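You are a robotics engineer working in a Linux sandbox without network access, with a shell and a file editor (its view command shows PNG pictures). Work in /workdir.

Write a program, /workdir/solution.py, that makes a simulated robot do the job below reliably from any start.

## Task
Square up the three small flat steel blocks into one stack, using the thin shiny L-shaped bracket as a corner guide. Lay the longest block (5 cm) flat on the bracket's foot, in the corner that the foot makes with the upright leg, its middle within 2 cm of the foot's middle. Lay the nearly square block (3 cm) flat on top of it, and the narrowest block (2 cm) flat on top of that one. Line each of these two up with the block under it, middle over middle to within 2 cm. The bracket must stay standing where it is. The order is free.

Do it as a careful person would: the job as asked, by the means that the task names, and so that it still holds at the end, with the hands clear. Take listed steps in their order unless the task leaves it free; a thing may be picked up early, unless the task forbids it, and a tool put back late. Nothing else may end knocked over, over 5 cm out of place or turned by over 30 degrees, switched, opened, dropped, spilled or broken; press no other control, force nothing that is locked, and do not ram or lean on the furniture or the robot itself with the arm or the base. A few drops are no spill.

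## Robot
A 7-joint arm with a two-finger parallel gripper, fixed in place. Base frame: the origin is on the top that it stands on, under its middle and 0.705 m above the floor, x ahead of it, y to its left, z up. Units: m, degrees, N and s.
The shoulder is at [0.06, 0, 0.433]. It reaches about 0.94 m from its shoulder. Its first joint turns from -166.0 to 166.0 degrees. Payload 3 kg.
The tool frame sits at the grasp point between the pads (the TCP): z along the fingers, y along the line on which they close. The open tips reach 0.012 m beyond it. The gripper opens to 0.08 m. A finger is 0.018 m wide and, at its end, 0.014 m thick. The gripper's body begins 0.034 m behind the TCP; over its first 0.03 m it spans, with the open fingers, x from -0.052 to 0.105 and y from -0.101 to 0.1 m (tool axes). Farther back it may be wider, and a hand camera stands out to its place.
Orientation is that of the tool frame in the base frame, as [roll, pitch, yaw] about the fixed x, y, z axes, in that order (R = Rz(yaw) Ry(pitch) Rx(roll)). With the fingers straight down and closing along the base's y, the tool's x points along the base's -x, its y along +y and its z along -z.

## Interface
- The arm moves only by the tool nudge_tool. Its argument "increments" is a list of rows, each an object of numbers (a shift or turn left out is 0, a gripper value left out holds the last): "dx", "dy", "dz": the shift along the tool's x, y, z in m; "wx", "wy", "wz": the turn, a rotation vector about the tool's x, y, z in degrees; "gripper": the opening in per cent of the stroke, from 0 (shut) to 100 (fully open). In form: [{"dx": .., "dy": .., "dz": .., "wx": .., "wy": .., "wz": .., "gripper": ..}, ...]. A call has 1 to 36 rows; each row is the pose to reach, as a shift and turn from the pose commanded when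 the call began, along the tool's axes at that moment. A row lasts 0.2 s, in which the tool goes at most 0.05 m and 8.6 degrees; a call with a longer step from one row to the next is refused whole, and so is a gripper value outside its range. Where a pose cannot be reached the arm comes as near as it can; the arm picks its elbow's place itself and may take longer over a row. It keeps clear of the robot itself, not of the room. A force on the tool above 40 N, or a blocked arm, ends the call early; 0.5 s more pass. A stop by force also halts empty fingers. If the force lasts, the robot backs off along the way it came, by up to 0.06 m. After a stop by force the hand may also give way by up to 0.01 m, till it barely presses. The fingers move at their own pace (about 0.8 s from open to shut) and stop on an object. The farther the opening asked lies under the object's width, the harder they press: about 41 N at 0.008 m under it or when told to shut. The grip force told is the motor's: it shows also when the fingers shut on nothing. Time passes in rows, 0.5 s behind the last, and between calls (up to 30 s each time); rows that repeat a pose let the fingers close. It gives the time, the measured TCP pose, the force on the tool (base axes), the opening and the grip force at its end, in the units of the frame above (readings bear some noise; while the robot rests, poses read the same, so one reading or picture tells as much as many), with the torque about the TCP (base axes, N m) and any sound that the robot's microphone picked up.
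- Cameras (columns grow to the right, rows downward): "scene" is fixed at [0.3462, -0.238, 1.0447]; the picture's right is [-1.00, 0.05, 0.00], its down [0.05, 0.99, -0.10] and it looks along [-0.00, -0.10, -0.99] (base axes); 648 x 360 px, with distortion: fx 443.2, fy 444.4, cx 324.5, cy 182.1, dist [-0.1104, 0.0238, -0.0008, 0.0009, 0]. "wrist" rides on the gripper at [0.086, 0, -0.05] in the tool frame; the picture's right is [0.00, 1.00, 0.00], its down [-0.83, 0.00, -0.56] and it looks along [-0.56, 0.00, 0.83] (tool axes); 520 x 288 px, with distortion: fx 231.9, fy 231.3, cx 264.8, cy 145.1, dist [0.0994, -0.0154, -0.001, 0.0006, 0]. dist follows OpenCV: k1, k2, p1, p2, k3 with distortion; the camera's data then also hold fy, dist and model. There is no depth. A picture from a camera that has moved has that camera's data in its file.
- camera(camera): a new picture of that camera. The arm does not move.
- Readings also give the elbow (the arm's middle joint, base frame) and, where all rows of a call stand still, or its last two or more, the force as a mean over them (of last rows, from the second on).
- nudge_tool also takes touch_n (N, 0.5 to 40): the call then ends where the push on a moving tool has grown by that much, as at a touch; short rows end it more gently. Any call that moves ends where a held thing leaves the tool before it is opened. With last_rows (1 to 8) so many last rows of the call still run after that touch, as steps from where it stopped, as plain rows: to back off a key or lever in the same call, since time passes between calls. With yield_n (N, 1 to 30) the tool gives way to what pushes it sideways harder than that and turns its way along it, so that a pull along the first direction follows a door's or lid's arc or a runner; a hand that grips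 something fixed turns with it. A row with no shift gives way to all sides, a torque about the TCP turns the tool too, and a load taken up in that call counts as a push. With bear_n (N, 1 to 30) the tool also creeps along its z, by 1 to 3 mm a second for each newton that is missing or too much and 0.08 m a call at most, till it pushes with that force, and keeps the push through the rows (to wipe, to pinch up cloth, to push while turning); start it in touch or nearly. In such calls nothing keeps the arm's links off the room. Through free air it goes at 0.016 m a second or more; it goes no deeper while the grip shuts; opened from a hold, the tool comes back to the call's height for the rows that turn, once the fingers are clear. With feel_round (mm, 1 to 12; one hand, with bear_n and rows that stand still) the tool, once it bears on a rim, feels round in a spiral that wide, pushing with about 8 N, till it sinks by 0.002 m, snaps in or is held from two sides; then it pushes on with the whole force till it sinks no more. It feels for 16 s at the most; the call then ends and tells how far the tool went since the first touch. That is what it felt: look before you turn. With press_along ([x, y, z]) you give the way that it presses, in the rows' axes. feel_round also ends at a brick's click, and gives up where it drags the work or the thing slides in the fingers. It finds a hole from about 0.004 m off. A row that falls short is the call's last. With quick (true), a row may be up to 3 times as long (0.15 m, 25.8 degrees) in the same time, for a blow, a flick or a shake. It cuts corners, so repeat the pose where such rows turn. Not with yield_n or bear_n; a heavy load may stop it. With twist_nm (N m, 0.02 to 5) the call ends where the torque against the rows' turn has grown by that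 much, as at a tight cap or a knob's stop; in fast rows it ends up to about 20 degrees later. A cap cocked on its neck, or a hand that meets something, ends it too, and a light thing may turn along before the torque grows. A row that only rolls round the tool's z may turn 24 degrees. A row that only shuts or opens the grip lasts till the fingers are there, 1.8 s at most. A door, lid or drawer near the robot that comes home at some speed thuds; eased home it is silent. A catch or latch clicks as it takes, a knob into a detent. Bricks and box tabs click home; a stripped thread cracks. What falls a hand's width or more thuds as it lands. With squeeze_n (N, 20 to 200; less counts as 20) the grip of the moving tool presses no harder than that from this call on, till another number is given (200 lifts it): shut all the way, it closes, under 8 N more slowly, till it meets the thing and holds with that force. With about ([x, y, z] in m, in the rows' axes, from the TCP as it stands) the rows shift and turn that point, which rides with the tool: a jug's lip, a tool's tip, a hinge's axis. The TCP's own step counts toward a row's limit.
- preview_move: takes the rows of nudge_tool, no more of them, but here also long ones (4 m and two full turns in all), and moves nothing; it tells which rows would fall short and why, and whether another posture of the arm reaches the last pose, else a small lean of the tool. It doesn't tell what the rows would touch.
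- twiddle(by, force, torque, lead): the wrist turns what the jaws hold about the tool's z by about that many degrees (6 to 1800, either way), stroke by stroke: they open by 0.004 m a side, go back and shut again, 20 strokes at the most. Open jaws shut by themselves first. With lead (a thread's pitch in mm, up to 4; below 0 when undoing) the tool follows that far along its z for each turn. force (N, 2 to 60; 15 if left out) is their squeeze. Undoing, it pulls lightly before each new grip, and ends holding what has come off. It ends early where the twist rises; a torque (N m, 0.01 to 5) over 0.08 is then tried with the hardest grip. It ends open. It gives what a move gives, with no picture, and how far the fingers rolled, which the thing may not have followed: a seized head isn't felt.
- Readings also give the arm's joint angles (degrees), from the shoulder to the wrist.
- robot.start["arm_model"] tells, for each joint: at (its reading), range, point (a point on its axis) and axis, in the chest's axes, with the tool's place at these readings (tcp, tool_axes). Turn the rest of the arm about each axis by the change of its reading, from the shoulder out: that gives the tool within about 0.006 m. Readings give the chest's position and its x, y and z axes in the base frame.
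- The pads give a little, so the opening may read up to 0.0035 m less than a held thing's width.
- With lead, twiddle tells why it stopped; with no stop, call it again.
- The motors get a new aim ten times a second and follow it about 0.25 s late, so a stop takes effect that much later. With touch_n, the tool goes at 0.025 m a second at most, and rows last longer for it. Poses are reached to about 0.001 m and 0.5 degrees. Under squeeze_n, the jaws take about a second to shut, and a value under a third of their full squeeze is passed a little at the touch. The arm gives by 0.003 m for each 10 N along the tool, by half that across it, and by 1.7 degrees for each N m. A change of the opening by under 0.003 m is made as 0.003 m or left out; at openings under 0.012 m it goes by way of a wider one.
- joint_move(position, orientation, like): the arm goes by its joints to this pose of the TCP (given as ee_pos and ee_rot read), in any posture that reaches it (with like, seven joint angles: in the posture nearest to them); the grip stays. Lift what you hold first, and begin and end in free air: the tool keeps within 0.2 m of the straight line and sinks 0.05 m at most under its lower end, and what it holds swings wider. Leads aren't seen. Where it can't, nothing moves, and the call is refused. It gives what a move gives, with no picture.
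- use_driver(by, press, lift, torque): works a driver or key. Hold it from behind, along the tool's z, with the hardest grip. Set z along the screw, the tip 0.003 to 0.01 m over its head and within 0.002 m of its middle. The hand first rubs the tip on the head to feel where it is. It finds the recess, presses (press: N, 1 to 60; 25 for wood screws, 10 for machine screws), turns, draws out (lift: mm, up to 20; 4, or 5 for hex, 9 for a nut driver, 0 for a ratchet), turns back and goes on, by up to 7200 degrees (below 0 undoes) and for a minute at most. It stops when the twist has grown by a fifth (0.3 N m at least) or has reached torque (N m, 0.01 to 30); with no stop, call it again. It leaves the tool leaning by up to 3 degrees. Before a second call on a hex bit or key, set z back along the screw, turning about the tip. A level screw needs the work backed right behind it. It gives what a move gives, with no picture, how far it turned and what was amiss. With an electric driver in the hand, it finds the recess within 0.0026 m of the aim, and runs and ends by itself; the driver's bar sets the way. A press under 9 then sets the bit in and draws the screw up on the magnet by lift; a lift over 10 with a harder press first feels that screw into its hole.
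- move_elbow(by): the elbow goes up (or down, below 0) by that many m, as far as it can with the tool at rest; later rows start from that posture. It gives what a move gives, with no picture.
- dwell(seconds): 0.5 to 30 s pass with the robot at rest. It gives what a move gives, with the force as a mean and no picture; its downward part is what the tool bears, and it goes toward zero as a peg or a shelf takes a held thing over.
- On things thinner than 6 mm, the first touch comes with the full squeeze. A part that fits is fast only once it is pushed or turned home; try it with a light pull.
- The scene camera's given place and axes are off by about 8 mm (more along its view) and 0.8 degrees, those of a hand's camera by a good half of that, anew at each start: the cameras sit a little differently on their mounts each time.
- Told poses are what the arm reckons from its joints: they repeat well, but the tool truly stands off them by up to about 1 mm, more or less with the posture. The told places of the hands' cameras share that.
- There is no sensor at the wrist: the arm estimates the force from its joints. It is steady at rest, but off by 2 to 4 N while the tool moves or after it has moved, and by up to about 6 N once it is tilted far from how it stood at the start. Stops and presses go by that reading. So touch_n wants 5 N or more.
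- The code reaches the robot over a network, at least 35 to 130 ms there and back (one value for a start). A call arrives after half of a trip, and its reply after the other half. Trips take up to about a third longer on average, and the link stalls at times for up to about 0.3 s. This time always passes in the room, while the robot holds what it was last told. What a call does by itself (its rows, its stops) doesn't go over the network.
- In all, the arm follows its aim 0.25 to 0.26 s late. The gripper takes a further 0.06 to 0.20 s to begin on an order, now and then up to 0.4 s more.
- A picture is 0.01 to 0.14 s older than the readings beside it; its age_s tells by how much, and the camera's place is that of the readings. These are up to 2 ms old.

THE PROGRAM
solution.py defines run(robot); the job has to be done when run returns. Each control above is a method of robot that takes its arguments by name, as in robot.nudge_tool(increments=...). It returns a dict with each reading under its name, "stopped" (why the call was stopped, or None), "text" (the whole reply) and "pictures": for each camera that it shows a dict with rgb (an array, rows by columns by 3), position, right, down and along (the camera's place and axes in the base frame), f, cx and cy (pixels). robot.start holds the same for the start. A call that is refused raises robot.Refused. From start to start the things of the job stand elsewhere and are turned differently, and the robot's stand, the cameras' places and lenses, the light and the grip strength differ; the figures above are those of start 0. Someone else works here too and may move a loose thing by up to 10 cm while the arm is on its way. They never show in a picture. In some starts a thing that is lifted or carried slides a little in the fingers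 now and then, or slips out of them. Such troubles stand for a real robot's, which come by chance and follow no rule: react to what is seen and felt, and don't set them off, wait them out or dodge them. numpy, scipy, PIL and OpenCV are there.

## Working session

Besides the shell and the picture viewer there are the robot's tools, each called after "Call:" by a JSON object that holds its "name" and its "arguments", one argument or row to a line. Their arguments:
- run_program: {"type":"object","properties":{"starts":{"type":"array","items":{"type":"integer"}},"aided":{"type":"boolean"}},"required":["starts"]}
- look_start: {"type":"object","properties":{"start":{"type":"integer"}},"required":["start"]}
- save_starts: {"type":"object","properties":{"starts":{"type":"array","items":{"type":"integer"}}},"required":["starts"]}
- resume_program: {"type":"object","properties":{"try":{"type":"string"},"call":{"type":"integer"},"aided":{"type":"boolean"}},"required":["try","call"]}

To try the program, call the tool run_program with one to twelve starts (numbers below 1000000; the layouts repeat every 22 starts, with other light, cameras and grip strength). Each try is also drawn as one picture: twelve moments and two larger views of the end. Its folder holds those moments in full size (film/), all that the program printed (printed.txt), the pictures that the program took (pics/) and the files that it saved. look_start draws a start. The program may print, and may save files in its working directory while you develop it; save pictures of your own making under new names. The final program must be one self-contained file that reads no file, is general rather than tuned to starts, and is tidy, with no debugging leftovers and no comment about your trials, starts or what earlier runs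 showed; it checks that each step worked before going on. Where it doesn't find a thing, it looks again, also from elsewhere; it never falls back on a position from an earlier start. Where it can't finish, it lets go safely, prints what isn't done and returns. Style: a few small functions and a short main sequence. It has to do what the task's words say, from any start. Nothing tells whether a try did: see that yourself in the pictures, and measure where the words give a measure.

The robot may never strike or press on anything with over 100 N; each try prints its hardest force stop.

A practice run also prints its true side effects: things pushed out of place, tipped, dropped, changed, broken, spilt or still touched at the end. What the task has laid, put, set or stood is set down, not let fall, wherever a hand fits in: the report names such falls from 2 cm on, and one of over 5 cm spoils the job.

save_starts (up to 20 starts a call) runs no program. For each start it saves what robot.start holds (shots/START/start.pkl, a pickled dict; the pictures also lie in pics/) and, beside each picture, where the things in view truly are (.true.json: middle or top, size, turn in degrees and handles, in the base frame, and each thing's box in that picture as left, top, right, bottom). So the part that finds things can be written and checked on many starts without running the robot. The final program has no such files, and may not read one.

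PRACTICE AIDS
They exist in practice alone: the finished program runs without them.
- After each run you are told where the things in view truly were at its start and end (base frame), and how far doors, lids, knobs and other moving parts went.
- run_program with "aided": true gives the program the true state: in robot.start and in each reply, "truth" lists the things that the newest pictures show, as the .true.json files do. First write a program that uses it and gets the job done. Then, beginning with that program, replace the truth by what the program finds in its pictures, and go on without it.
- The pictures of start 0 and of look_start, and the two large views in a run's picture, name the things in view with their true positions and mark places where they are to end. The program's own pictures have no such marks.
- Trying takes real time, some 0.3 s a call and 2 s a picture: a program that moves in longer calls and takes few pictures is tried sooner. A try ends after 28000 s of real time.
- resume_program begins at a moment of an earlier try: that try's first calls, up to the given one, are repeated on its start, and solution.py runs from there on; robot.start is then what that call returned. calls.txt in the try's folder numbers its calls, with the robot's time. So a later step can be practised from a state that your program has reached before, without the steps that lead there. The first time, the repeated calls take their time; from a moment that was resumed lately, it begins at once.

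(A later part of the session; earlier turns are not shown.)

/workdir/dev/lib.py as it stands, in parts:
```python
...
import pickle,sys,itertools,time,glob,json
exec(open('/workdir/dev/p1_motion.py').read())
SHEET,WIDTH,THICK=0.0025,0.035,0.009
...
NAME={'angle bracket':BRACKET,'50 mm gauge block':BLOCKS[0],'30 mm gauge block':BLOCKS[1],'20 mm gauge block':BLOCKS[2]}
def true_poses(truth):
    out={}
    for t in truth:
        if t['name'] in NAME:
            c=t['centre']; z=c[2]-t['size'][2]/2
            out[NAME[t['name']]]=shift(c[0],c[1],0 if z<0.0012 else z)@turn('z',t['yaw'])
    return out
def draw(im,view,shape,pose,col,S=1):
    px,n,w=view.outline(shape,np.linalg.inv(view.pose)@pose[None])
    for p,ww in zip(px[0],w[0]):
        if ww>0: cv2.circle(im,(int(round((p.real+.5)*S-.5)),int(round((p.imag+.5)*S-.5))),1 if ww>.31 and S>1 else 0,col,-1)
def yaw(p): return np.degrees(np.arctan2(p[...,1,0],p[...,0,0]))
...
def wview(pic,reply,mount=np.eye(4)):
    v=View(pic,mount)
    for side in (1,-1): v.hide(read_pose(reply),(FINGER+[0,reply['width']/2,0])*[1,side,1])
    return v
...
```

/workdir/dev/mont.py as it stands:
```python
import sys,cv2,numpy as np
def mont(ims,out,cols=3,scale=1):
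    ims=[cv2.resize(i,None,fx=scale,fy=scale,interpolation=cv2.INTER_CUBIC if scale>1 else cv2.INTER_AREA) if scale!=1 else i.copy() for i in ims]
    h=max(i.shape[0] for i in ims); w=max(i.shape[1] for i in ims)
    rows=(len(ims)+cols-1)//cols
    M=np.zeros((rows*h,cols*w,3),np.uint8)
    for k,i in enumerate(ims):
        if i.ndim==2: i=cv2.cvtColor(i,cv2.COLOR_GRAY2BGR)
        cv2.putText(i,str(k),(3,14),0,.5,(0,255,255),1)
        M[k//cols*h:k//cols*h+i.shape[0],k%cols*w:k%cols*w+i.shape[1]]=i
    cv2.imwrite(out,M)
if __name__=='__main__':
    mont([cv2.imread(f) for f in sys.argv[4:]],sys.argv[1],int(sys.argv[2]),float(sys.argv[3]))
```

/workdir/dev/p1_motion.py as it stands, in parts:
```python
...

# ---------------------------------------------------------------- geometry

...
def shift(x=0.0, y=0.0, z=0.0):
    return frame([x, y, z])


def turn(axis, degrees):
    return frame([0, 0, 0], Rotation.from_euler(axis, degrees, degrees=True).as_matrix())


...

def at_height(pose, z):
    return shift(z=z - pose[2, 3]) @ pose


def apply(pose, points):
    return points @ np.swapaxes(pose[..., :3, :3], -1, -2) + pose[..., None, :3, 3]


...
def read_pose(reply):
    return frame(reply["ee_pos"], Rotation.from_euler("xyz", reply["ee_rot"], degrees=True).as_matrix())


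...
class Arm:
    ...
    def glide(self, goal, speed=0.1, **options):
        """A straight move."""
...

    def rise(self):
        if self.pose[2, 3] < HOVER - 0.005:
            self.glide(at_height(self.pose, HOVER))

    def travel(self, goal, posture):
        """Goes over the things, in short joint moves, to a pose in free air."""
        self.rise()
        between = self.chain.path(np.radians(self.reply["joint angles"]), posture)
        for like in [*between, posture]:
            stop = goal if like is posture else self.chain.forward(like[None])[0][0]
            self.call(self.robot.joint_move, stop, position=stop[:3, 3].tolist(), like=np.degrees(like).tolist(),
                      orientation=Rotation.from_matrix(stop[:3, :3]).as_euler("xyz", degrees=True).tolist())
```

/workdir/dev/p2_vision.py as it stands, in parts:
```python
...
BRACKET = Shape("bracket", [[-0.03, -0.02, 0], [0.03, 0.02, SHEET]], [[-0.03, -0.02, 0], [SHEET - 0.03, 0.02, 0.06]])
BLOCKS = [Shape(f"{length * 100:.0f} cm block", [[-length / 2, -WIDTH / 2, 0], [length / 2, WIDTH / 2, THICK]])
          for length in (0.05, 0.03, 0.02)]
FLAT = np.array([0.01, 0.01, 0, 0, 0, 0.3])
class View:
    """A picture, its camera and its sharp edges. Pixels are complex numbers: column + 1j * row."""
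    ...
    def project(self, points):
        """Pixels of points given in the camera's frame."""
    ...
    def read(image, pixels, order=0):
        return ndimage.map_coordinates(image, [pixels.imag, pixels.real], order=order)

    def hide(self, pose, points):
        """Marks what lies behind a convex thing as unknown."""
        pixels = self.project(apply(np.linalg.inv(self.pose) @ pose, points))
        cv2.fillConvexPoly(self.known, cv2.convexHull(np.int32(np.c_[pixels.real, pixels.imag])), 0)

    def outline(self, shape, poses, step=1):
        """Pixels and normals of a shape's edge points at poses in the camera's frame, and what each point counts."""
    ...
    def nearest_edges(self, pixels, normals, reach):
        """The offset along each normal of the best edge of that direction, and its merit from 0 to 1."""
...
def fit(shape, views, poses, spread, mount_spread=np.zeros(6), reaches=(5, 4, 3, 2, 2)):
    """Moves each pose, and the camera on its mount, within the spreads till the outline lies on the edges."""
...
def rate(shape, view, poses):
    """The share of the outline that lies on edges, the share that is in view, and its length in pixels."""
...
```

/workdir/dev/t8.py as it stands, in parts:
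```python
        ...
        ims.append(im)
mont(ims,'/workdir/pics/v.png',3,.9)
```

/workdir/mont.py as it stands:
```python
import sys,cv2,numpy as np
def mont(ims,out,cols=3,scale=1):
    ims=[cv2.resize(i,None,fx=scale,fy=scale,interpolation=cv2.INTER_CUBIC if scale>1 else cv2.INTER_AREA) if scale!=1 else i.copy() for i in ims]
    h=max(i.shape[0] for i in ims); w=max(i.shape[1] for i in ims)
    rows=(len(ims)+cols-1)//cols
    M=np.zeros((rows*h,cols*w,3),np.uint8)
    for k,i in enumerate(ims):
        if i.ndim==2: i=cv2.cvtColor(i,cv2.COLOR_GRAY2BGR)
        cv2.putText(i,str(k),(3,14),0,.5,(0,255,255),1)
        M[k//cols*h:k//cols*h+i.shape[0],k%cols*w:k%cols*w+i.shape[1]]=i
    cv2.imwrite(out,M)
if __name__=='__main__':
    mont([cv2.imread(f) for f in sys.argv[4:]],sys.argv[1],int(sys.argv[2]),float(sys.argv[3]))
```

```bash
cd /workdir/dev; cat > t13.py <<'E'
from lib import *
log=pickle.load(open('/workdir/runs/008_start0/log.pkl','rb'))
ims=[]
for tag,r,pic in log:
    v=View(pic); T=read_pose(r); print(tag,r['joint angles'])
    # rectify on the tool plane
    a=np.arange(-.3,.04,.0005); b=np.arange(-.15,.15,.0005)
    Z,B=np.meshgrid(a,b,indexing='ij')
    P=np.stack([B,0*B,Z],-1) if tag[0]=='x' else np.stack([0*B,B,Z],-1)
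    px=v.project(apply(np.linalg.inv(v.pose)@T,P.reshape(-1,3))).reshape(Z.shape)
    im=cv2.remap(v.rgb[...,::-1],np.float32(px.real),np.float32(px.imag),cv2.INTER_CUBIC)
    for z in np.arange(-.3,.04,.05): y=int(round((z+.3)/.0005)); cv2.line(im,(0,y),(600,y),(0,255,0)); cv2.putText(im,'%.2f'%z,(0,y+12),0,.4,(0,255,255))
    for x in np.arange(-.15,.15,.05): y=int(round((x+.15)/.0005)); cv2.line(im,(y,0),(y,700),(0,255,0)); cv2.putText(im,'%.2f'%x,(y+2,670),0,.4,(0,255,255))
    ims.append(im)
mont(ims,'/workdir/pics/v.png',3,1)
E
python3 t13.py
```

```text
xz [-104.4, -65.1, 60.0, 155.9, 157.7, 39.2, -18.4]
xz2 [-100.4, -59.2, 56.2, 155.2, 158.9, 36.7, -205.8]
yz [-96.3, -54.2, 52.1, 154.6, 161.2, 34.6, -123.6]
yz2 [-102.4, -62.3, 58.2, 155.6, 158.1, 37.8, 68.2]
xz3 [-44.6, -15.3, -21.4, 140.4, 73.8, 102.8, -37.1]
xz4 [-97.2, -38.5, 63.6, 142.4, -57.9, 77.5, -152.6]
```

View /workdir/pics/v.png

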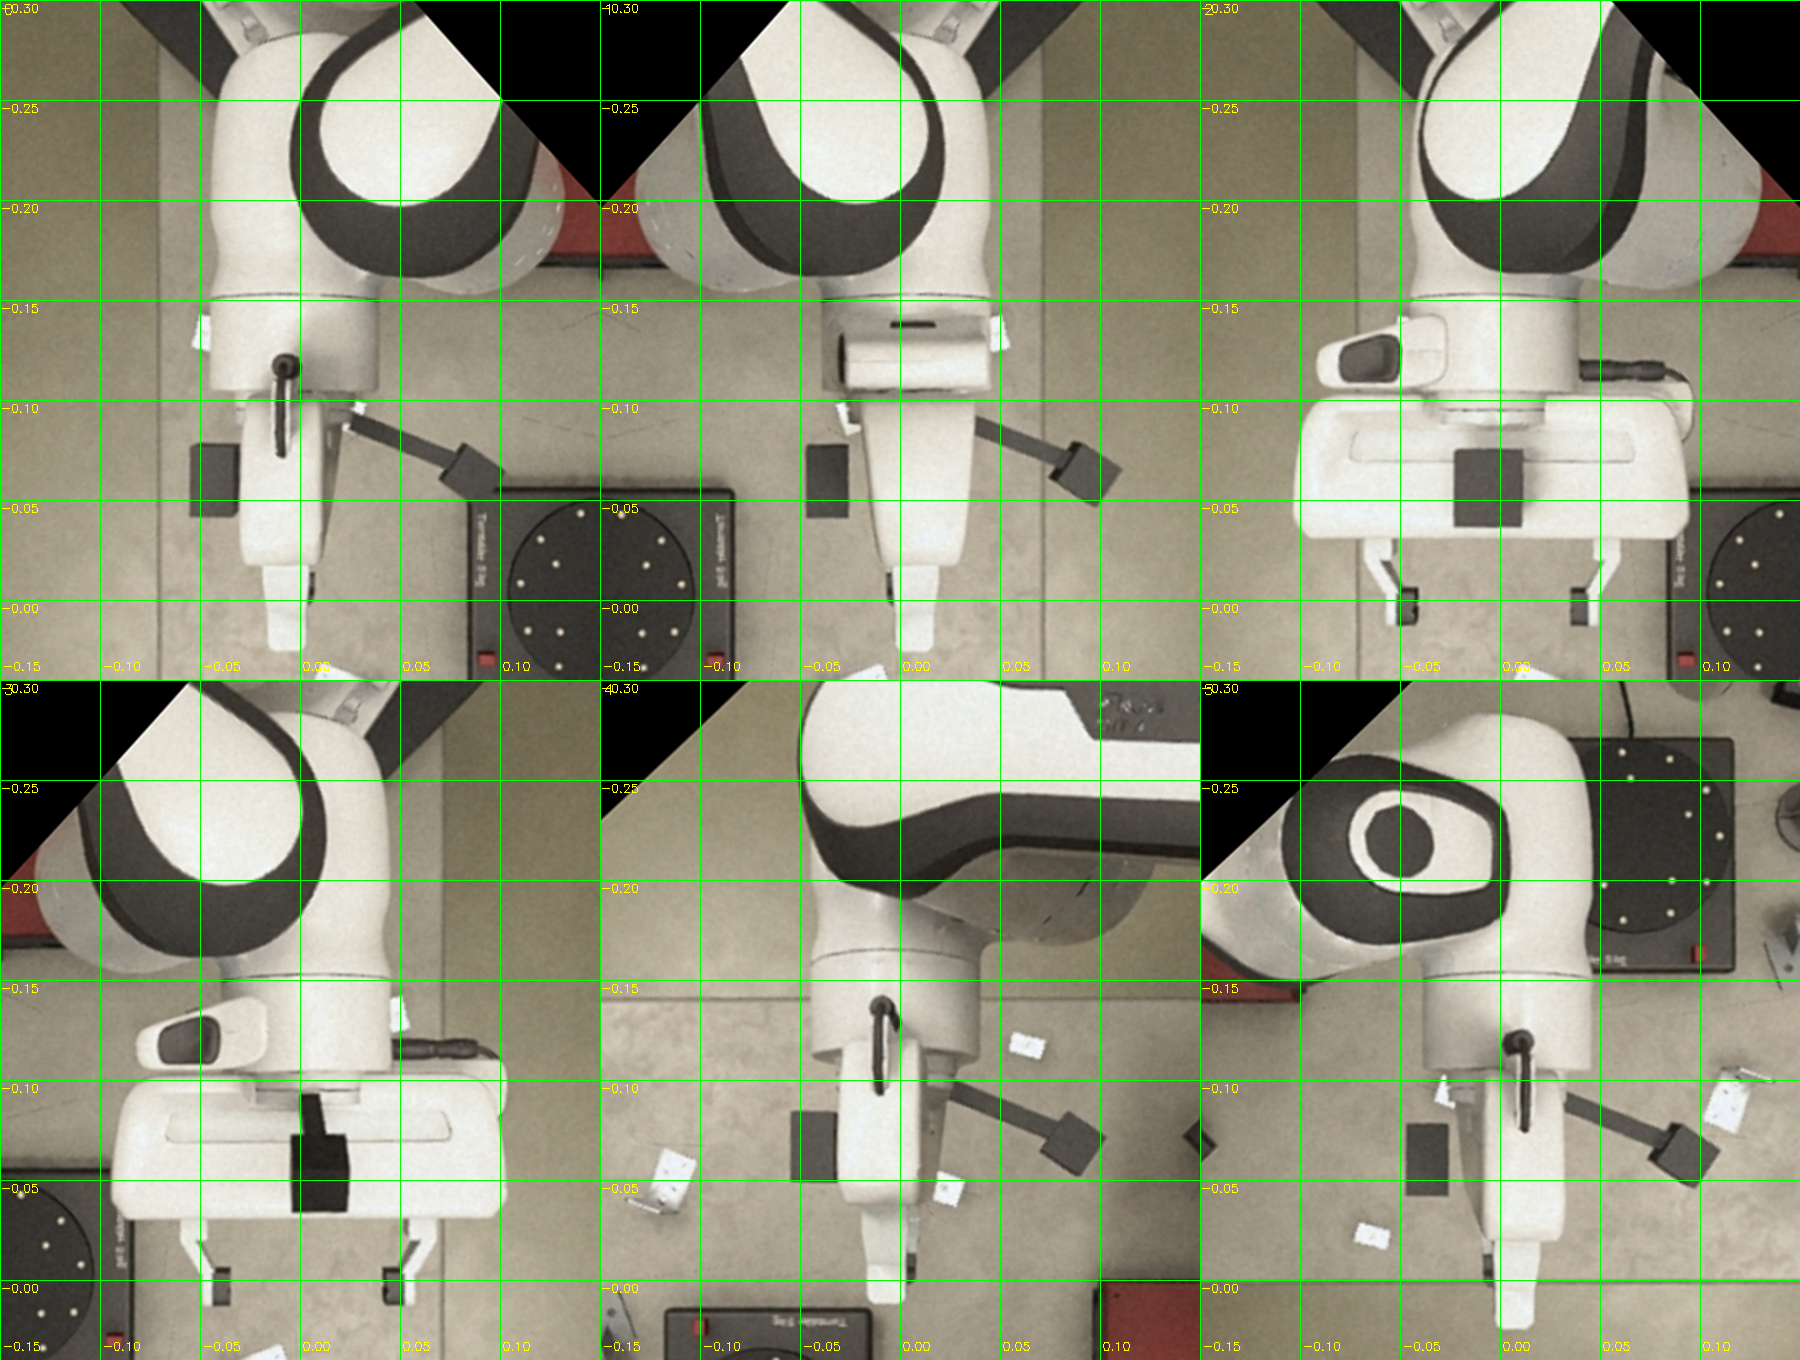

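```bash
cd /workdir/dev; cat > t14.py <<'E'
from lib import *
def rate2(shape, view, poses):
    pixels, normals, weights = view.outline(shape, np.linalg.inv(view.pose) @ poses)
    w=weights*view.read(view.known,pixels); merit=view.nearest_edges(pixels,normals,1.5)[1]
    return (merit*w).sum(1)/w.sum(1)
def tp6(truth):
    return {NAME[t['name']]:shift(*t['centre'])@turn('z',t['yaw'])@shift(z=-t['size'][2]/2) for t in truth if t['name'] in NAME}
for r,cal,held,stack in (('006_start34',(9,30,31),((4,0),(5,0),(14,1),(15,1),(24,2),(25,2)),((9,0),(15,0),(19,1),(25,1),(29,2),(30,2),(31,2))),
                         ('006_start11',(11,32,33),((6,0),(7,0),(16,1),(17,1),(26,2),(27,2)),((11,0),(17,0),(21,1),(27,1),(31,2),(32,2),(33,2))),
                         ('005_start12',(30,31,29),((4,0),(14,1),(15,1),(24,2),(25,2)),())):
    log=pickle.load(open(f'/workdir/runs/{r}/log.pkl','rb'))
    views=[wview(log[k]['pictures']['wrist'],log[k]) for k in cal]
    tb=true_poses(log[cal[-1]]['truth'])[BRACKET]
    P,M=fit(BRACKET,views,tb[None],FLAT,[.004]*3+[.008]*3,(10,8,6,5,4,3,2,2,2)); M=M[0]
    print(r,M[:3,3]*1e3,(P[0]-tb)[:2,3]*1e3)
    ims=[]
    for k,b in held:
        e=log[k]; v=wview(e['pictures']['wrist'],e,M); sh=BLOCKS[b]; t=tp6(e['truth'])[sh]
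        starts=np.array([t@shift(x=x)@turn('y',p) for x in np.arange(-.012,.0121,.004) for p in (0,-10,10)])
        Q,_=fit(sh,[v],starts,[.003,.0005,.002,0.005,.1,0.005])
        s1=rate(sh,v,Q)[0]; s2=rate2(sh,v,Q); D=np.linalg.inv(t)@Q
        d=np.c_[D[:,:3,3]*1e3,Rotation.from_matrix(D[:,:3,:3]).as_rotvec(degrees=True)[:,1]]
        o=np.argsort(-s2); far=[i for i in o if abs(d[i,0])>2.5][:1]
        print(' held',k,sh.name,'nominal',d[9],s1[9].round(2),s2[9].round(2),'best',d[o[0]],s2[o[0]].round(2),'rival',d[far],s2[far])
        im=cv2.resize(v.rgb[...,::-1],None,fx=2,fy=2,interpolation=cv2.INTER_CUBIC); draw(im,v,sh,Q[o[0]],(0,0,255),2); ims.append(im[200:,350:700])
    for k,b in stack:
        e=log[k]; v=wview(e['pictures']['wrist'],e,M); sh=BLOCKS[b]; T=tp6(e['truth']); t=T[sh]
        px,_,_=v.outline(sh,np.linalg.inv(v.pose)@t[None])
        v.hide(tb,BRACKET.corners[1]) if k not in(30,31,32,33) or (k==31 and r[-2:]=='11') else None
        starts=np.array([t@shift(x=x,y=y) for x in np.arange(-.012,.0121,.004) for y in (0,-.004,.004)])
        Q,_=fit(sh,[v],starts,FLAT)
        s2=rate2(sh,v,Q); D=np.linalg.inv(t)@Q; d=np.c_[D[:,:2,3]*1e3,yaw(D)]
        o=np.argsort(-s2); far=[i for i in o if np.hypot(*d[i,:2])>3][:1]
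        nxt=''
        if b<2:
            Q2,_=fit(BLOCKS[b+1],[v],starts@shift(z=THICK),FLAT); nxt=rate2(BLOCKS[b+1],v,Q2).max().round(2)
        print(' stack',k,sh.name,'nominal',d[9],s2[9].round(2),'best',d[o[0]],s2[o[0]].round(2),'rival',d[far],s2[far],'ghost',nxt)
        im=cv2.resize(v.rgb[...,::-1],None,fx=2,fy=2,interpolation=cv2.INTER_CUBIC); draw(im,v,sh,Q[o[0]],(0,0,255),2); ims.append(im[200:,350:700])
    mont(ims,f'/workdir/pics/v{r[-2:]}.png',5,1)
E
python3 t14.py
```

```text
006_start34 [ 2.37  0.71 -0.6 ] [1.03 0.24]
 held 4 5 cm block nominal [-0.12 -0.1   0.25 -0.96] 0.82 0.8 best [ 1.27 -0.08  0.14 -8.12] 0.82 rival [[-3.95 -0.1  -0.01 -0.03]] [0.74]
 held 5 5 cm block nominal [-0.2   0.11  0.71 -3.16] 0.7 0.75 best [-0.2   0.11  0.71 -3.16] 0.75 rival [[-5.25  0.07  0.4  11.96]] [0.74]
 held 14 3 cm block nominal [ 0.85  0.02 -0.05  3.43] 0.83 0.85 best [ 2.13 -0.02 -0.02 -5.95] 0.92 rival [[  7.52   0.    -0.18 -11.88]] [0.83]
 held 15 3 cm block nominal [0.69 0.   0.62 2.37] 0.77 0.8 best [  7.57   0.    -0.18 -12.83] 0.9 rival [[  7.57   0.    -0.18 -12.83]] [0.9]
 held 24 2 cm block nominal [-1.27  0.   -0.53 -4.92] 0.57 0.63 best [-1.56 -0.    0.93 -0.05] 1.0 rival [[ -4.26   0.    -1.31 -21.08]] [0.75]
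 held 25 2 cm block nominal [-1.69  0.   -0.34 -2.68] 0.38 0.46 best [-2.22 -0.    0.64 -0.09] 0.87 rival [[-2.8  -0.    0.35  7.29]] [0.83]
 stack 9 5 cm block nominal [-1.54 -0.08 -0.4 ] 0.98 best [-1.56 -0.05 -0.46] 0.98 rival [[-5.49 -0.03 -0.42]] [0.83] ghost 0.72
 stack 15 5 cm block nominal [-0.54  0.09 -0.24] 0.98 best [-0.54  0.09 -0.24] 0.98 rival [[3.4  0.62 2.37]] [0.85] ghost 0.74
 stack 19 3 cm block nominal [ 0.14  0.49 -1.67] 0.87 best [ 1.92  0.51 -0.15] 0.94 rival [[ 9.07  0.25 -2.07]] [0.74] ghost 0.77
 stack 25 3 cm block nominal [0.43 0.31 0.2 ] 0.87 best [0.29 0.9  3.52] 0.9 rival [[-9.08  0.45 -1.68]] [0.73] ghost 0.68
 stack 29 2 cm block nominal [-0.04 -0.12 -0.29] 0.74 best [-3.74  0.11 -7.2 ] 0.78 rival [[-3.74  0.11 -7.2 ]] [0.78] ghost 
 stack 30 2 cm block nominal [-0.8   0.74 -0.52] 0.68 best [-0.8   0.74 -0.52] 0.68 rival [[-0.79 -5.77 -0.49]] [0.45] ghost 
 stack 31 2 cm block nominal [ 0.13  1.1  -0.03] 0.96 best [0.13 1.12 0.01] 0.96 rival [[2.86 0.92 0.64]] [0.71] ghost 
006_start11 [-2.04  2.88 -3.12] [-0.99  0.96]
 held 6 5 cm block nominal [-0.03  0.07  0.95 -0.24] 0.93 0.94 best [-0.03  0.07  0.95 -0.24] 0.94 rival [[-4.08 -0.    0.29 10.82]] [0.86]
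 held 7 5 cm block nominal [ 0.52  0.27 -0.87 -0.19] 0.67 0.71 best [-3.26  0.01 -0.23  8.99] 0.71 rival [[-3.26  0.01 -0.23  8.99]] [0.71]
 held 16 3 cm block nominal [ 0.24 -0.03  0.72 -0.99] 0.89 0.9 best [ 0.24 -0.03  0.72 -0.99] 0.9 rival [[ 2.65  0.   -0.77 13.31]] [0.89]
 held 17 3 cm block nominal [-0.27  0.    0.57 -0.93] 0.85 0.84 best [-0.27  0.    0.57 -0.93] 0.84 rival [[  4.42   0.01   0.08 -10.34]] [0.42]
 held 26 2 cm block nominal [-0.43 -0.    0.28 -0.07] 1.0 0.99 best [-0.43 -0.    0.28 -0.07] 0.99 rival [[-5.41  0.    0.36 11.67]] [0.44]
 held 27 2 cm block nominal [ 0.78 -0.    0.25 -0.02] 1.0 1.0 best [ 1.36 -0.    0.85 -3.77] 1.0 rival [[ -2.82   0.    -0.22 -10.33]] [0.48]
 stack 11 5 cm block nominal [1.1  1.58 1.42] 0.91 best [1.1  1.58 1.42] 0.91 rival [[10.91  1.77  0.48]] [0.76] ghost 0.83
 stack 17 5 cm block nominal [-0.68  0.1  -1.6 ] 0.67 best [6.9  1.88 0.24] 0.83 rival [[6.9  1.88 0.24]] [0.83] ghost 0.87
 stack 21 3 cm block nominal [-2.32 -1.28 -0.45] 0.84 best [-2.23 -1.24  0.11] 0.85 rival [[ 4.82 -1.32  0.16]] [0.74] ghost 0.69
 stack 27 3 cm block nominal [-2.26 -1.02 -0.15] 0.81 best [-2.28 -0.92 -0.49] 0.82 rival [[-4.76 -1.1   1.17]] [0.8] ghost 0.7
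 stack 31 2 cm block nominal [0.33 1.17 3.2 ] 0.87 best [ 0.69  1.29 -2.01] 0.94 rival [[-7.14  0.95  1.08]] [0.65] ghost 
 stack 32 2 cm block nominal [0.46 2.11 0.86] 0.71 best [0.46 2.11 0.86] 0.71 rival [[ 0.58 -6.12  0.07]] [0.47] ghost 
 stack 33 2 cm block nominal [-0.07  1.01  0.44] 0.86 best [-0.06  1.02  0.41] 0.86 rival [[ 9.21  0.83 -0.74]] [0.67] ghost 
005_start12 [-0.26 -1.96 -6.57] [-0.01 -0.29]
 held 4 5 cm block nominal [-1.15  0.15  0.07 -0.11] 0.9 0.92 best [-1.15  0.15  0.07 -0.11] 0.92 rival [[-3.56  0.06 -0.19 -9.27]] [0.76]
 held 14 3 cm block nominal [ 0.02 -0.09  0.31  1.94] 0.96 0.96 best [ 0.02 -0.09  0.31  1.94] 0.96 rival [[  5.03   0.     0.26 -13.59]] [0.89]
 held 15 3 cm block nominal [ 0.16 -0.    0.3   1.77] 0.83 0.84 best [  6.73   0.    -0.43 -12.99] 0.98 rival [[  6.73   0.    -0.43 -12.99]] [0.98]
 held 24 2 cm block nominal [-0.23  0.   -0.06 -2.35] 1.0 1.0 best [ 0.29 -0.    0.49 -5.2 ] 1.0 rival [[-6.64 -0.   -0.24 11.64]] [0.53]
 held 25 2 cm block nominal [-0.52  0.   -0.13 -2.56] 0.82 0.85 best [-0.05  0.    0.34 -5.3 ] 0.85 rival [[ -4.63   0.     0.06 -11.6 ]] [0.46]
```

View /workdir/pics/v11.png

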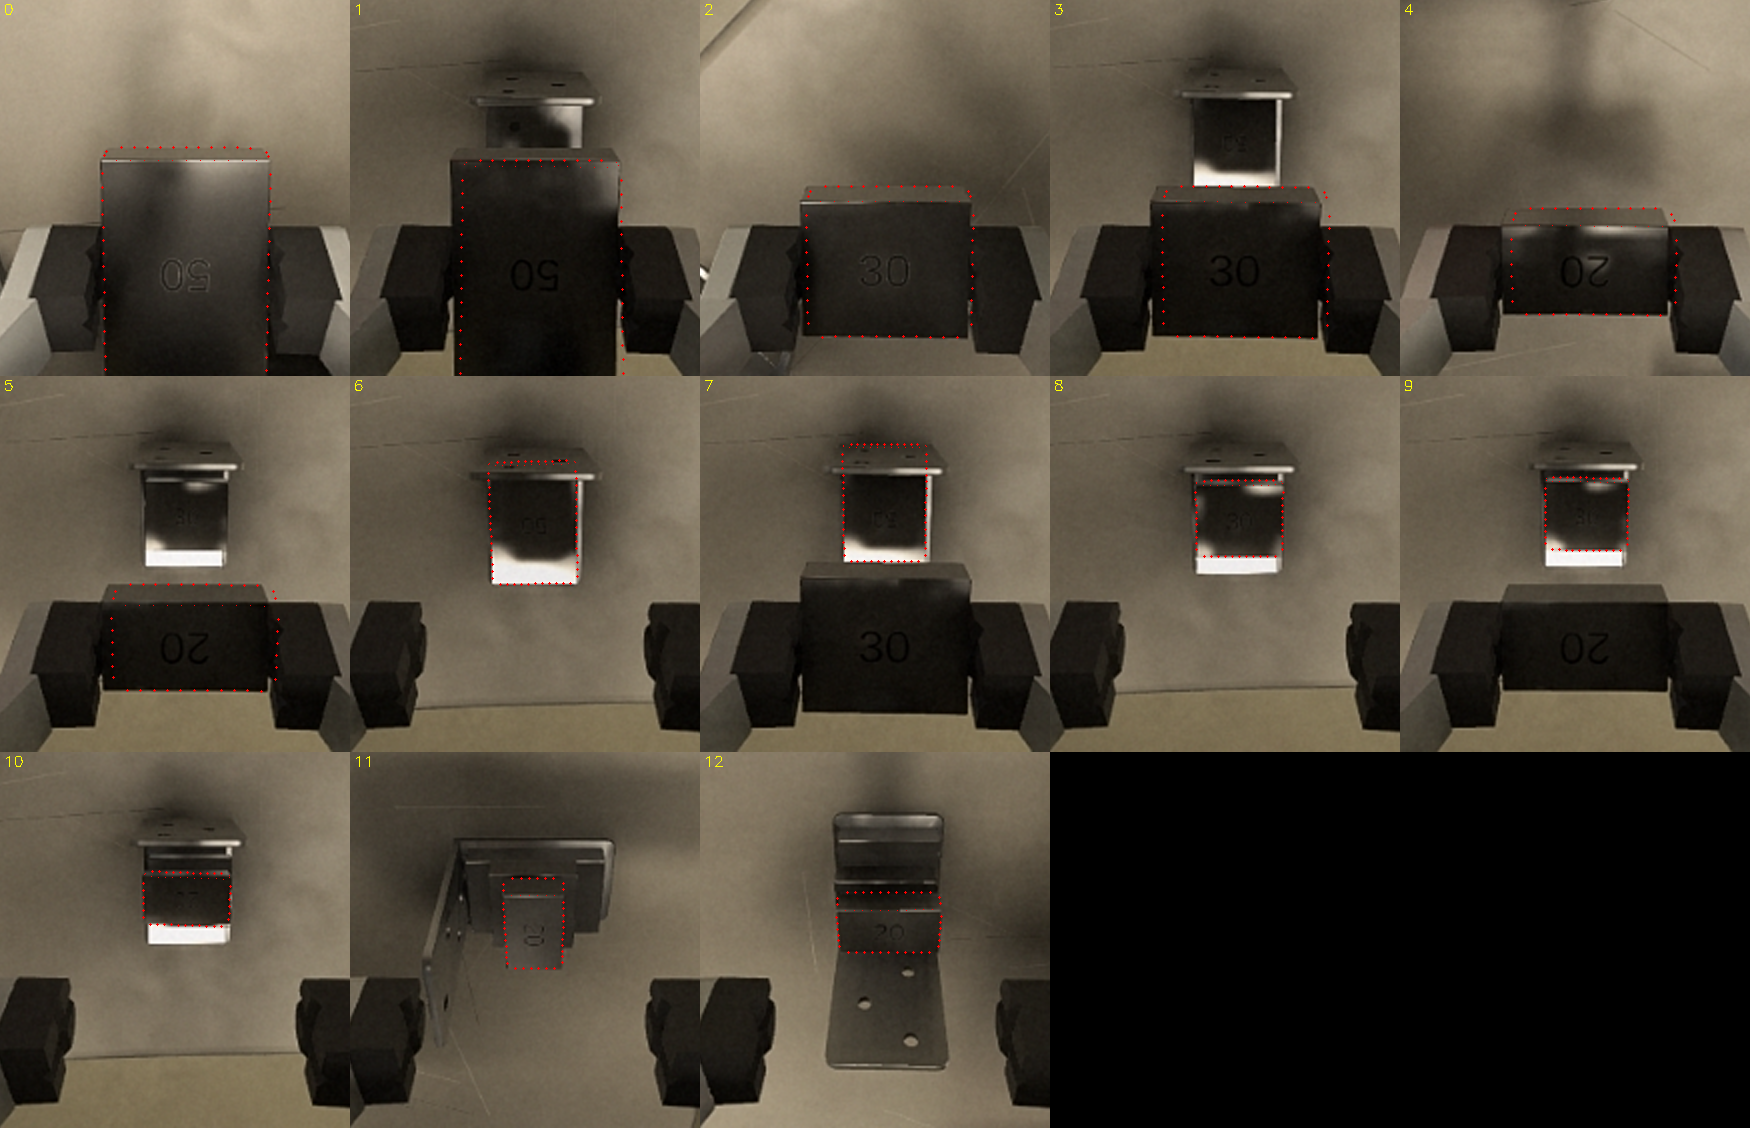

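```bash
cd /workdir/dev; python3 - <<'E'
s=open('p1_motion.py').read()
i=s.index('# ---------------------------------------------------------------- geometry')
s='''"""Stacks three steel blocks in the corner of an angle bracket. Units: m, degrees, N."""
import itertools
from collections import namedtuple

import cv2
import numpy as np
from scipy import ndimage
from scipy.spatial.transform import Rotation

SHEET, WIDTH, THICK = 0.0025, 0.035, 0.009  # the bracket's sheet; the blocks' width and thickness
HOVER, HIGH = 0.125, 0.19  # tool heights for carrying and for wide looks


'''+s[i:]
s=s.replace('''def at_height(''','''def yaw_of(pose):
    return np.degrees(np.arctan2(pose[..., 1, 0], pose[..., 0, 0]))


def apart(a, b):
    return np.linalg.norm((a - b)[..., :2, 3], axis=-1)


def at_height(''')
s=s.replace('''    return shift(z=z - pose[2, 3]) @ pose
''','''    pose = pose.copy()
    pose[..., 2, 3] = z
    return pose
''')
s=s.replace('''    def rise(self):''','''    def lower(self, goal, speed, force):
        """A straight move that ends at a touch; tells whether it did."""
        try:
            self.glide(goal, speed, touch_n=force)
        except Setback:
            if "touch" not in (self.reply["stopped"] or ""):
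                raise
            return True
        return False

    def rise(self):''')
open('p1_motion.py','w').write(s)
E
grep -h -i -o "touch[^\"]*" /workdir/runs/006_start34/printed.txt /workdir/runs/006_start34/calls.txt | head; python3 - <<'E'
import pickle
for r in ('005_start12','006_start34'):
    log=pickle.load(open(f'/workdir/runs/{r}/log.pkl','rb'))
    for k in (5,7,17): print(repr(log[k]['stopped']),'|',log[k]['text'][:600].replace('\n',' / '))
E
head -30 /workdir/runs/006_start34/calls.txt | cut -c1-200; cat /workdir/runs/006_start34/printed.txt | head -30
```

```text
None | taken
None | taken
None | taken
None | taken
None | taken
None | taken
1 2.9 s joint_move
2 4.0 s nudge_tool
3 4.0 s camera
4 5.2 s nudge_tool
5 5.2 s camera
6 7.4 s nudge_tool
7 7.5 s camera
8 8.6 s nudge_tool
9 8.7 s camera
10 10.2 s nudge_tool
11 10.2 s camera
12 11.9 s joint_move
13 12.0 s camera
14 13.2 s nudge_tool
15 13.2 s camera
16 13.9 s nudge_tool
17 18.6 s nudge_tool
18 18.6 s camera
19 19.6 s nudge_tool
20 19.6 s camera
21 21.1 s nudge_tool
22 21.1 s camera
23 23.4 s joint_move
24 25.1 s nudge_tool
25 25.3 s camera
26 26.4 s nudge_tool
27 26.5 s camera
28 28.6 s nudge_tool
29 28.7 s camera
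30 29.8 s nudge_tool
jump [0.] [  8.2  52.7  -6.9  85.  -14.6  60.5 -38.6] [7.9, 52.7, -6.5, 85.0, -15.2, 60.7, -38.4] [-0.0003 -0.0001  0.0002] None
grip t: 4.0
ee_pos: [0.7067, -0.0202, 0.1162]
ee_rot: [179.9, -25.1, -128.8]
ft_force: [0.3, -0.9, 2.1]
mean force: [0.26, -0.85, 2.15]
ft_torque: [0.08, 0.03, -0.05]
width: 0.056
grasp_force: 0.0
joint angles: [7.9, 52.6, -6.5, 85.0, -15.2, 60.6, -38.4]
elbow: [0.3591, 0.0321, 0.56]
joints allow a turn about the tool's z of: [180.0, -190.0]
chest position: [-0.0, 0.0, 0.4329]
chest axes: [[1.0, 0.0, 0.0], [0.0, 1.0, 0.0], [0.0, 0.0, 1.0]]
pic 1 [('50 mm', [0.707, -0.02, 0.005], -129.0, 0), ('angle', [0.597, 0.112, 0.03], 96.0, 0), ('30 mm', [0.457, -0.067, 0.005], 47.0, 0), ('20 mm', [0.631, -0.044, 0.005], -98.0, 0)]
line 5.2 [0.708, -0.0196, 0.0462] [0.001  0.0004 0.0002] [-0.06  0.1  -0.09] [-0.2, -0.6, 1.6] 0.056 [7.4, 61.9, -6.2, 79.4, -15.2, 57.2, -37.2] None
pic 2 [('50 mm', [0.707, -0.02, 0.005], -129.0, 0), ('angle', [0.597, 0.112, 0.03], 96.0, 0), ('30 mm', [0.457, -0.067, 0.005], 47.0, 0), ('20 mm', [0.631, -0.044, 0.005], -98.0, 0)]
line 7.4 [0.7069, -0.0201, 0.0159] [-0.0001 -0.0001 -0.0001] [-0.17 -0.3   0.36] [1.1, -1.0, 0.7] 0.056 [7.0, 65.9, -6.0, 76.8, -14.9, 55.5, -36.5] None
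pic 3 [('50 mm', [0.707, -0.02, 0.005], -129.0, 0), ('angle', [0.597, 0.112, 0.03], 96.0, 0), ('30 mm', [0.457, -0.067, 0.005], 47.0, 0), ('20 mm', [0.631, -0.044, 0.005], -98.0, 0)]
grip t: 8.6
ee_pos: [0.7069, -0.0201, 0.0159]
ee_rot: [180.0, -24.6, -129.4]
ft_force: [0.8, -1.0, 0.8]
mean force: [0.98, -0.98, 0.78]
ft_torque: [0.14, 0.23, -0.1]
width: 0.0344
grasp_force: 40.4
joint angles: [7.0, 65.9, -6.0, 76.9, -14.9, 55.5, -36.5]
elbow: [0.3809, 0.031, 0.4872]
joints allow a turn about the tool's z of: [180.0, -190.0]
```

```bash
cd /workdir; grep -h "^line\|^jump" runs/00[456]*/printed.txt | grep -v "None$" | cut -c1-420
```

```text
line 9.8 [0.3699, 0.0301, 0.0124] [-0.0001  0.0001  0.0074] [ 0.   0.1 -0. ] [-1.5, -0.2, -0.1] 0.0238 [4.5, 42.8, 1.5, 156.9, 2.9, -19.6, 2.9] stopped in row 31: the force on the tool passed its limit at 40 N (the readings are from after the stop); the commanded pose is now the measured one
line 19.6 [0.3699, 0.0302, 0.0153] [-0.0001  0.0002  0.0103] [-0.05  0.2  -0.26] [0.1, -1.0, 0.7] 0.0238 [3.3, 39.6, 1.3, 141.7, 3.2, 28.9, 1.1] stopped in row 30: the force on the tool changed by as much as was asked; the commanded pose now lies on the row's line, as far along as the tool got
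line 28.9 [0.3697, 0.0293, 0.0149] [-0.0003 -0.0007  0.0099] [-0.22 -0.1  -0.06] [1.0, -1.5, 0.3] 0.0238 [2.5, 47.1, 1.1, 126.6, 2.7, 56.2, 1.1] stopped in row 30: the force on the tool changed by as much as was asked; the commanded pose now lies on the row's line, as far along as the tool got
line 37.5 [0.37, 0.0304, 0.0224] [0.     0.0004 0.0174] [-0.1 -0.1 -0. ] [0.8, -1.3, -0.1] 0.0238 [2.5, 51.3, 1.1, 118.8, 2.5, 69.8, 1.5] stopped in row 28: the force on the tool changed by as much as was asked; the commanded pose now lies on the row's line, as far along as the tool got
line 45.2 [0.3696, 0.03, 0.0334] [-0.0004  0.      0.0284] [-0.1 -0.1 -0. ] [1.5, -2.0, -0.2] 0.0238 [2.2, 55.7, 1.1, 111.2, 2.4, 82.8, 1.6] stopped in row 24: the force on the tool changed by as much as was asked; the commanded pose now lies on the row's line, as far along as the tool got
line 58.1 [0.3703, 0.0298, 0.015] [ 0.0003 -0.0002  0.01  ] [-0.02 -0.1   0.18] [-2.1, -1.3, -0.2] 0.0238 [1.0, 38.7, 2.8, 145.1, -0.8, 21.3, -175.5] stopped in row 31: the force on the tool passed its limit at 40 N (the readings are from after the stop); the commanded pose is now the measured one
line 67.0 [0.3697, 0.0298, 0.0152] [-0.0003 -0.0002  0.0102] [-0.05  0.   -0.09] [0.0, -0.8, 0.3] 0.0238 [3.6, 39.5, 1.0, 141.8, 3.3, 28.6, -178.8] stopped in row 30: the force on the tool changed by as much as was asked; the commanded pose now lies on the row's line, as far along as the tool got
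line 75.9 [0.3697, 0.0296, 0.0153] [-0.0003 -0.0004  0.0103] [ 0.13 -0.3   0.33] [0.2, -1.2, 1.1] 0.0238 [3.9, 41.0, 0.6, 138.0, 3.8, 36.3, -179.0] stopped in row 31: the force on the tool changed by as much as was asked; the commanded pose now lies on the row's line, as far along as the tool got
line 83.8 [0.3694, 0.0293, 0.033] [-0.0006 -0.0007  0.028 ] [0.24 0.   0.14] [1.0, -1.5, 0.5] 0.0238 [2.6, 41.6, 1.1, 132.3, 2.8, 51.0, -178.7] stopped in row 24: the force on the tool changed by as much as was asked; the commanded pose now lies on the row's line, as far along as the tool got
jump [0.] [ 32.4  37.9 -16.1 119.5 -27.7  32.6 -52.4] [16.1, 48.2, -9.2, 96.7, -20.1, 50.4, -43.1] [ 0.0831 -0.0793 -0.0025] the held thing left the tool; the commanded pose is now the measured one
line 15.1 [0.5975, 0.1123, 0.0349] [0.0005 0.0003 0.0194] [ 0.2 -0.3  0. ] [-0.8, -0.3, 1.5] 0.0 [24.9, 48.1, -9.6, 113.4, -36.8, 29.2, -43.9] stopped in row 4: the force on the tool changed by as much as was asked; the commanded pose now lies on the row's line, as far along as the tool got
line 26.1 [0.4055, -0.0499, 0.0203] [0.0005 0.0001 0.0058] [ 0.1 -0.1  0. ] [0.3, 0.3, -0.5] 0.0346 [-47.6, 44.7, 30.0, 146.3, 41.6, 3.6, 26.7] stopped in row 18: the force on the tool changed by as much as was asked; the commanded pose now lies on the row's line, as far along as the tool got
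line 48.9 [0.4059, -0.0501, 0.0277] [ 0.0009 -0.0001  0.0042] [-0.08  0.    0.18] [0.8, -2.4, -0.6] 0.0346 [-37.0, 40.3, 23.5, 144.1, 61.7, 10.3, 12.6] stopped in row 18: the force on the tool changed by as much as was asked; the commanded pose now lies on the row's line, as far along as the tool got
line 70.9 [0.4059, -0.0502, 0.0373] [ 0.0009 -0.0002  0.0048] [ 0.28  0.1  -0.18] [0.8, 0.5, -0.8] 0.0344 [-30.8, 36.9, 18.4, 144.6, 65.2, 14.8, 11.2] stopped in row 19: the force on the tool changed by as much as was asked; the commanded pose now lies on the row's line, as far along as the tool got
jump [0.] [-8.000e+00  2.580e+01  1.000e-01  1.548e+02  0.000e+00 -5.000e-01
line 18.6 [0.5978, 0.1113, 0.0182] [0.0007 0.0003 0.0037] [-0.13 -0.4   0.27] [1.4, -2.8, -0.8] 0.0344 [30.0, 51.4, -14.3, 112.5, -29.4, 26.5, -47.9] stopped in row 19: the force on the tool changed by as much as was asked; the commanded pose now lies on the row's line, as far along as the tool got
line 39.1 [0.5972, 0.1107, 0.0278] [ 0.0001 -0.0003  0.0043] [ 0.17  0.   -0.36] [0.7, -2.1, 2.2] 0.0342 [29.9, 49.9, -14.2, 113.4, -30.6, 27.1, -47.8] stopped in row 18: the force on the tool changed by as much as was asked; the commanded pose now lies on the row's line, as far along as the tool got
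line 57.3 [0.5966, 0.1108, 0.0364] [-0.0005 -0.0002  0.0039] [ 0.  0. -0.] [0.6, -2.4, 3.5] 0.0342 [29.3, 48.4, -13.6, 114.2, -31.4, 27.9, -47.3] stopped in row 19: the force on the tool changed by as much as was asked; the commanded pose now lies on the row's line, as far along as the tool got
jump [0.] [ 1.490e+01  3.790e+01 -0.000e+00  1.228e+02 -1.000e-01  1.930e+01
```

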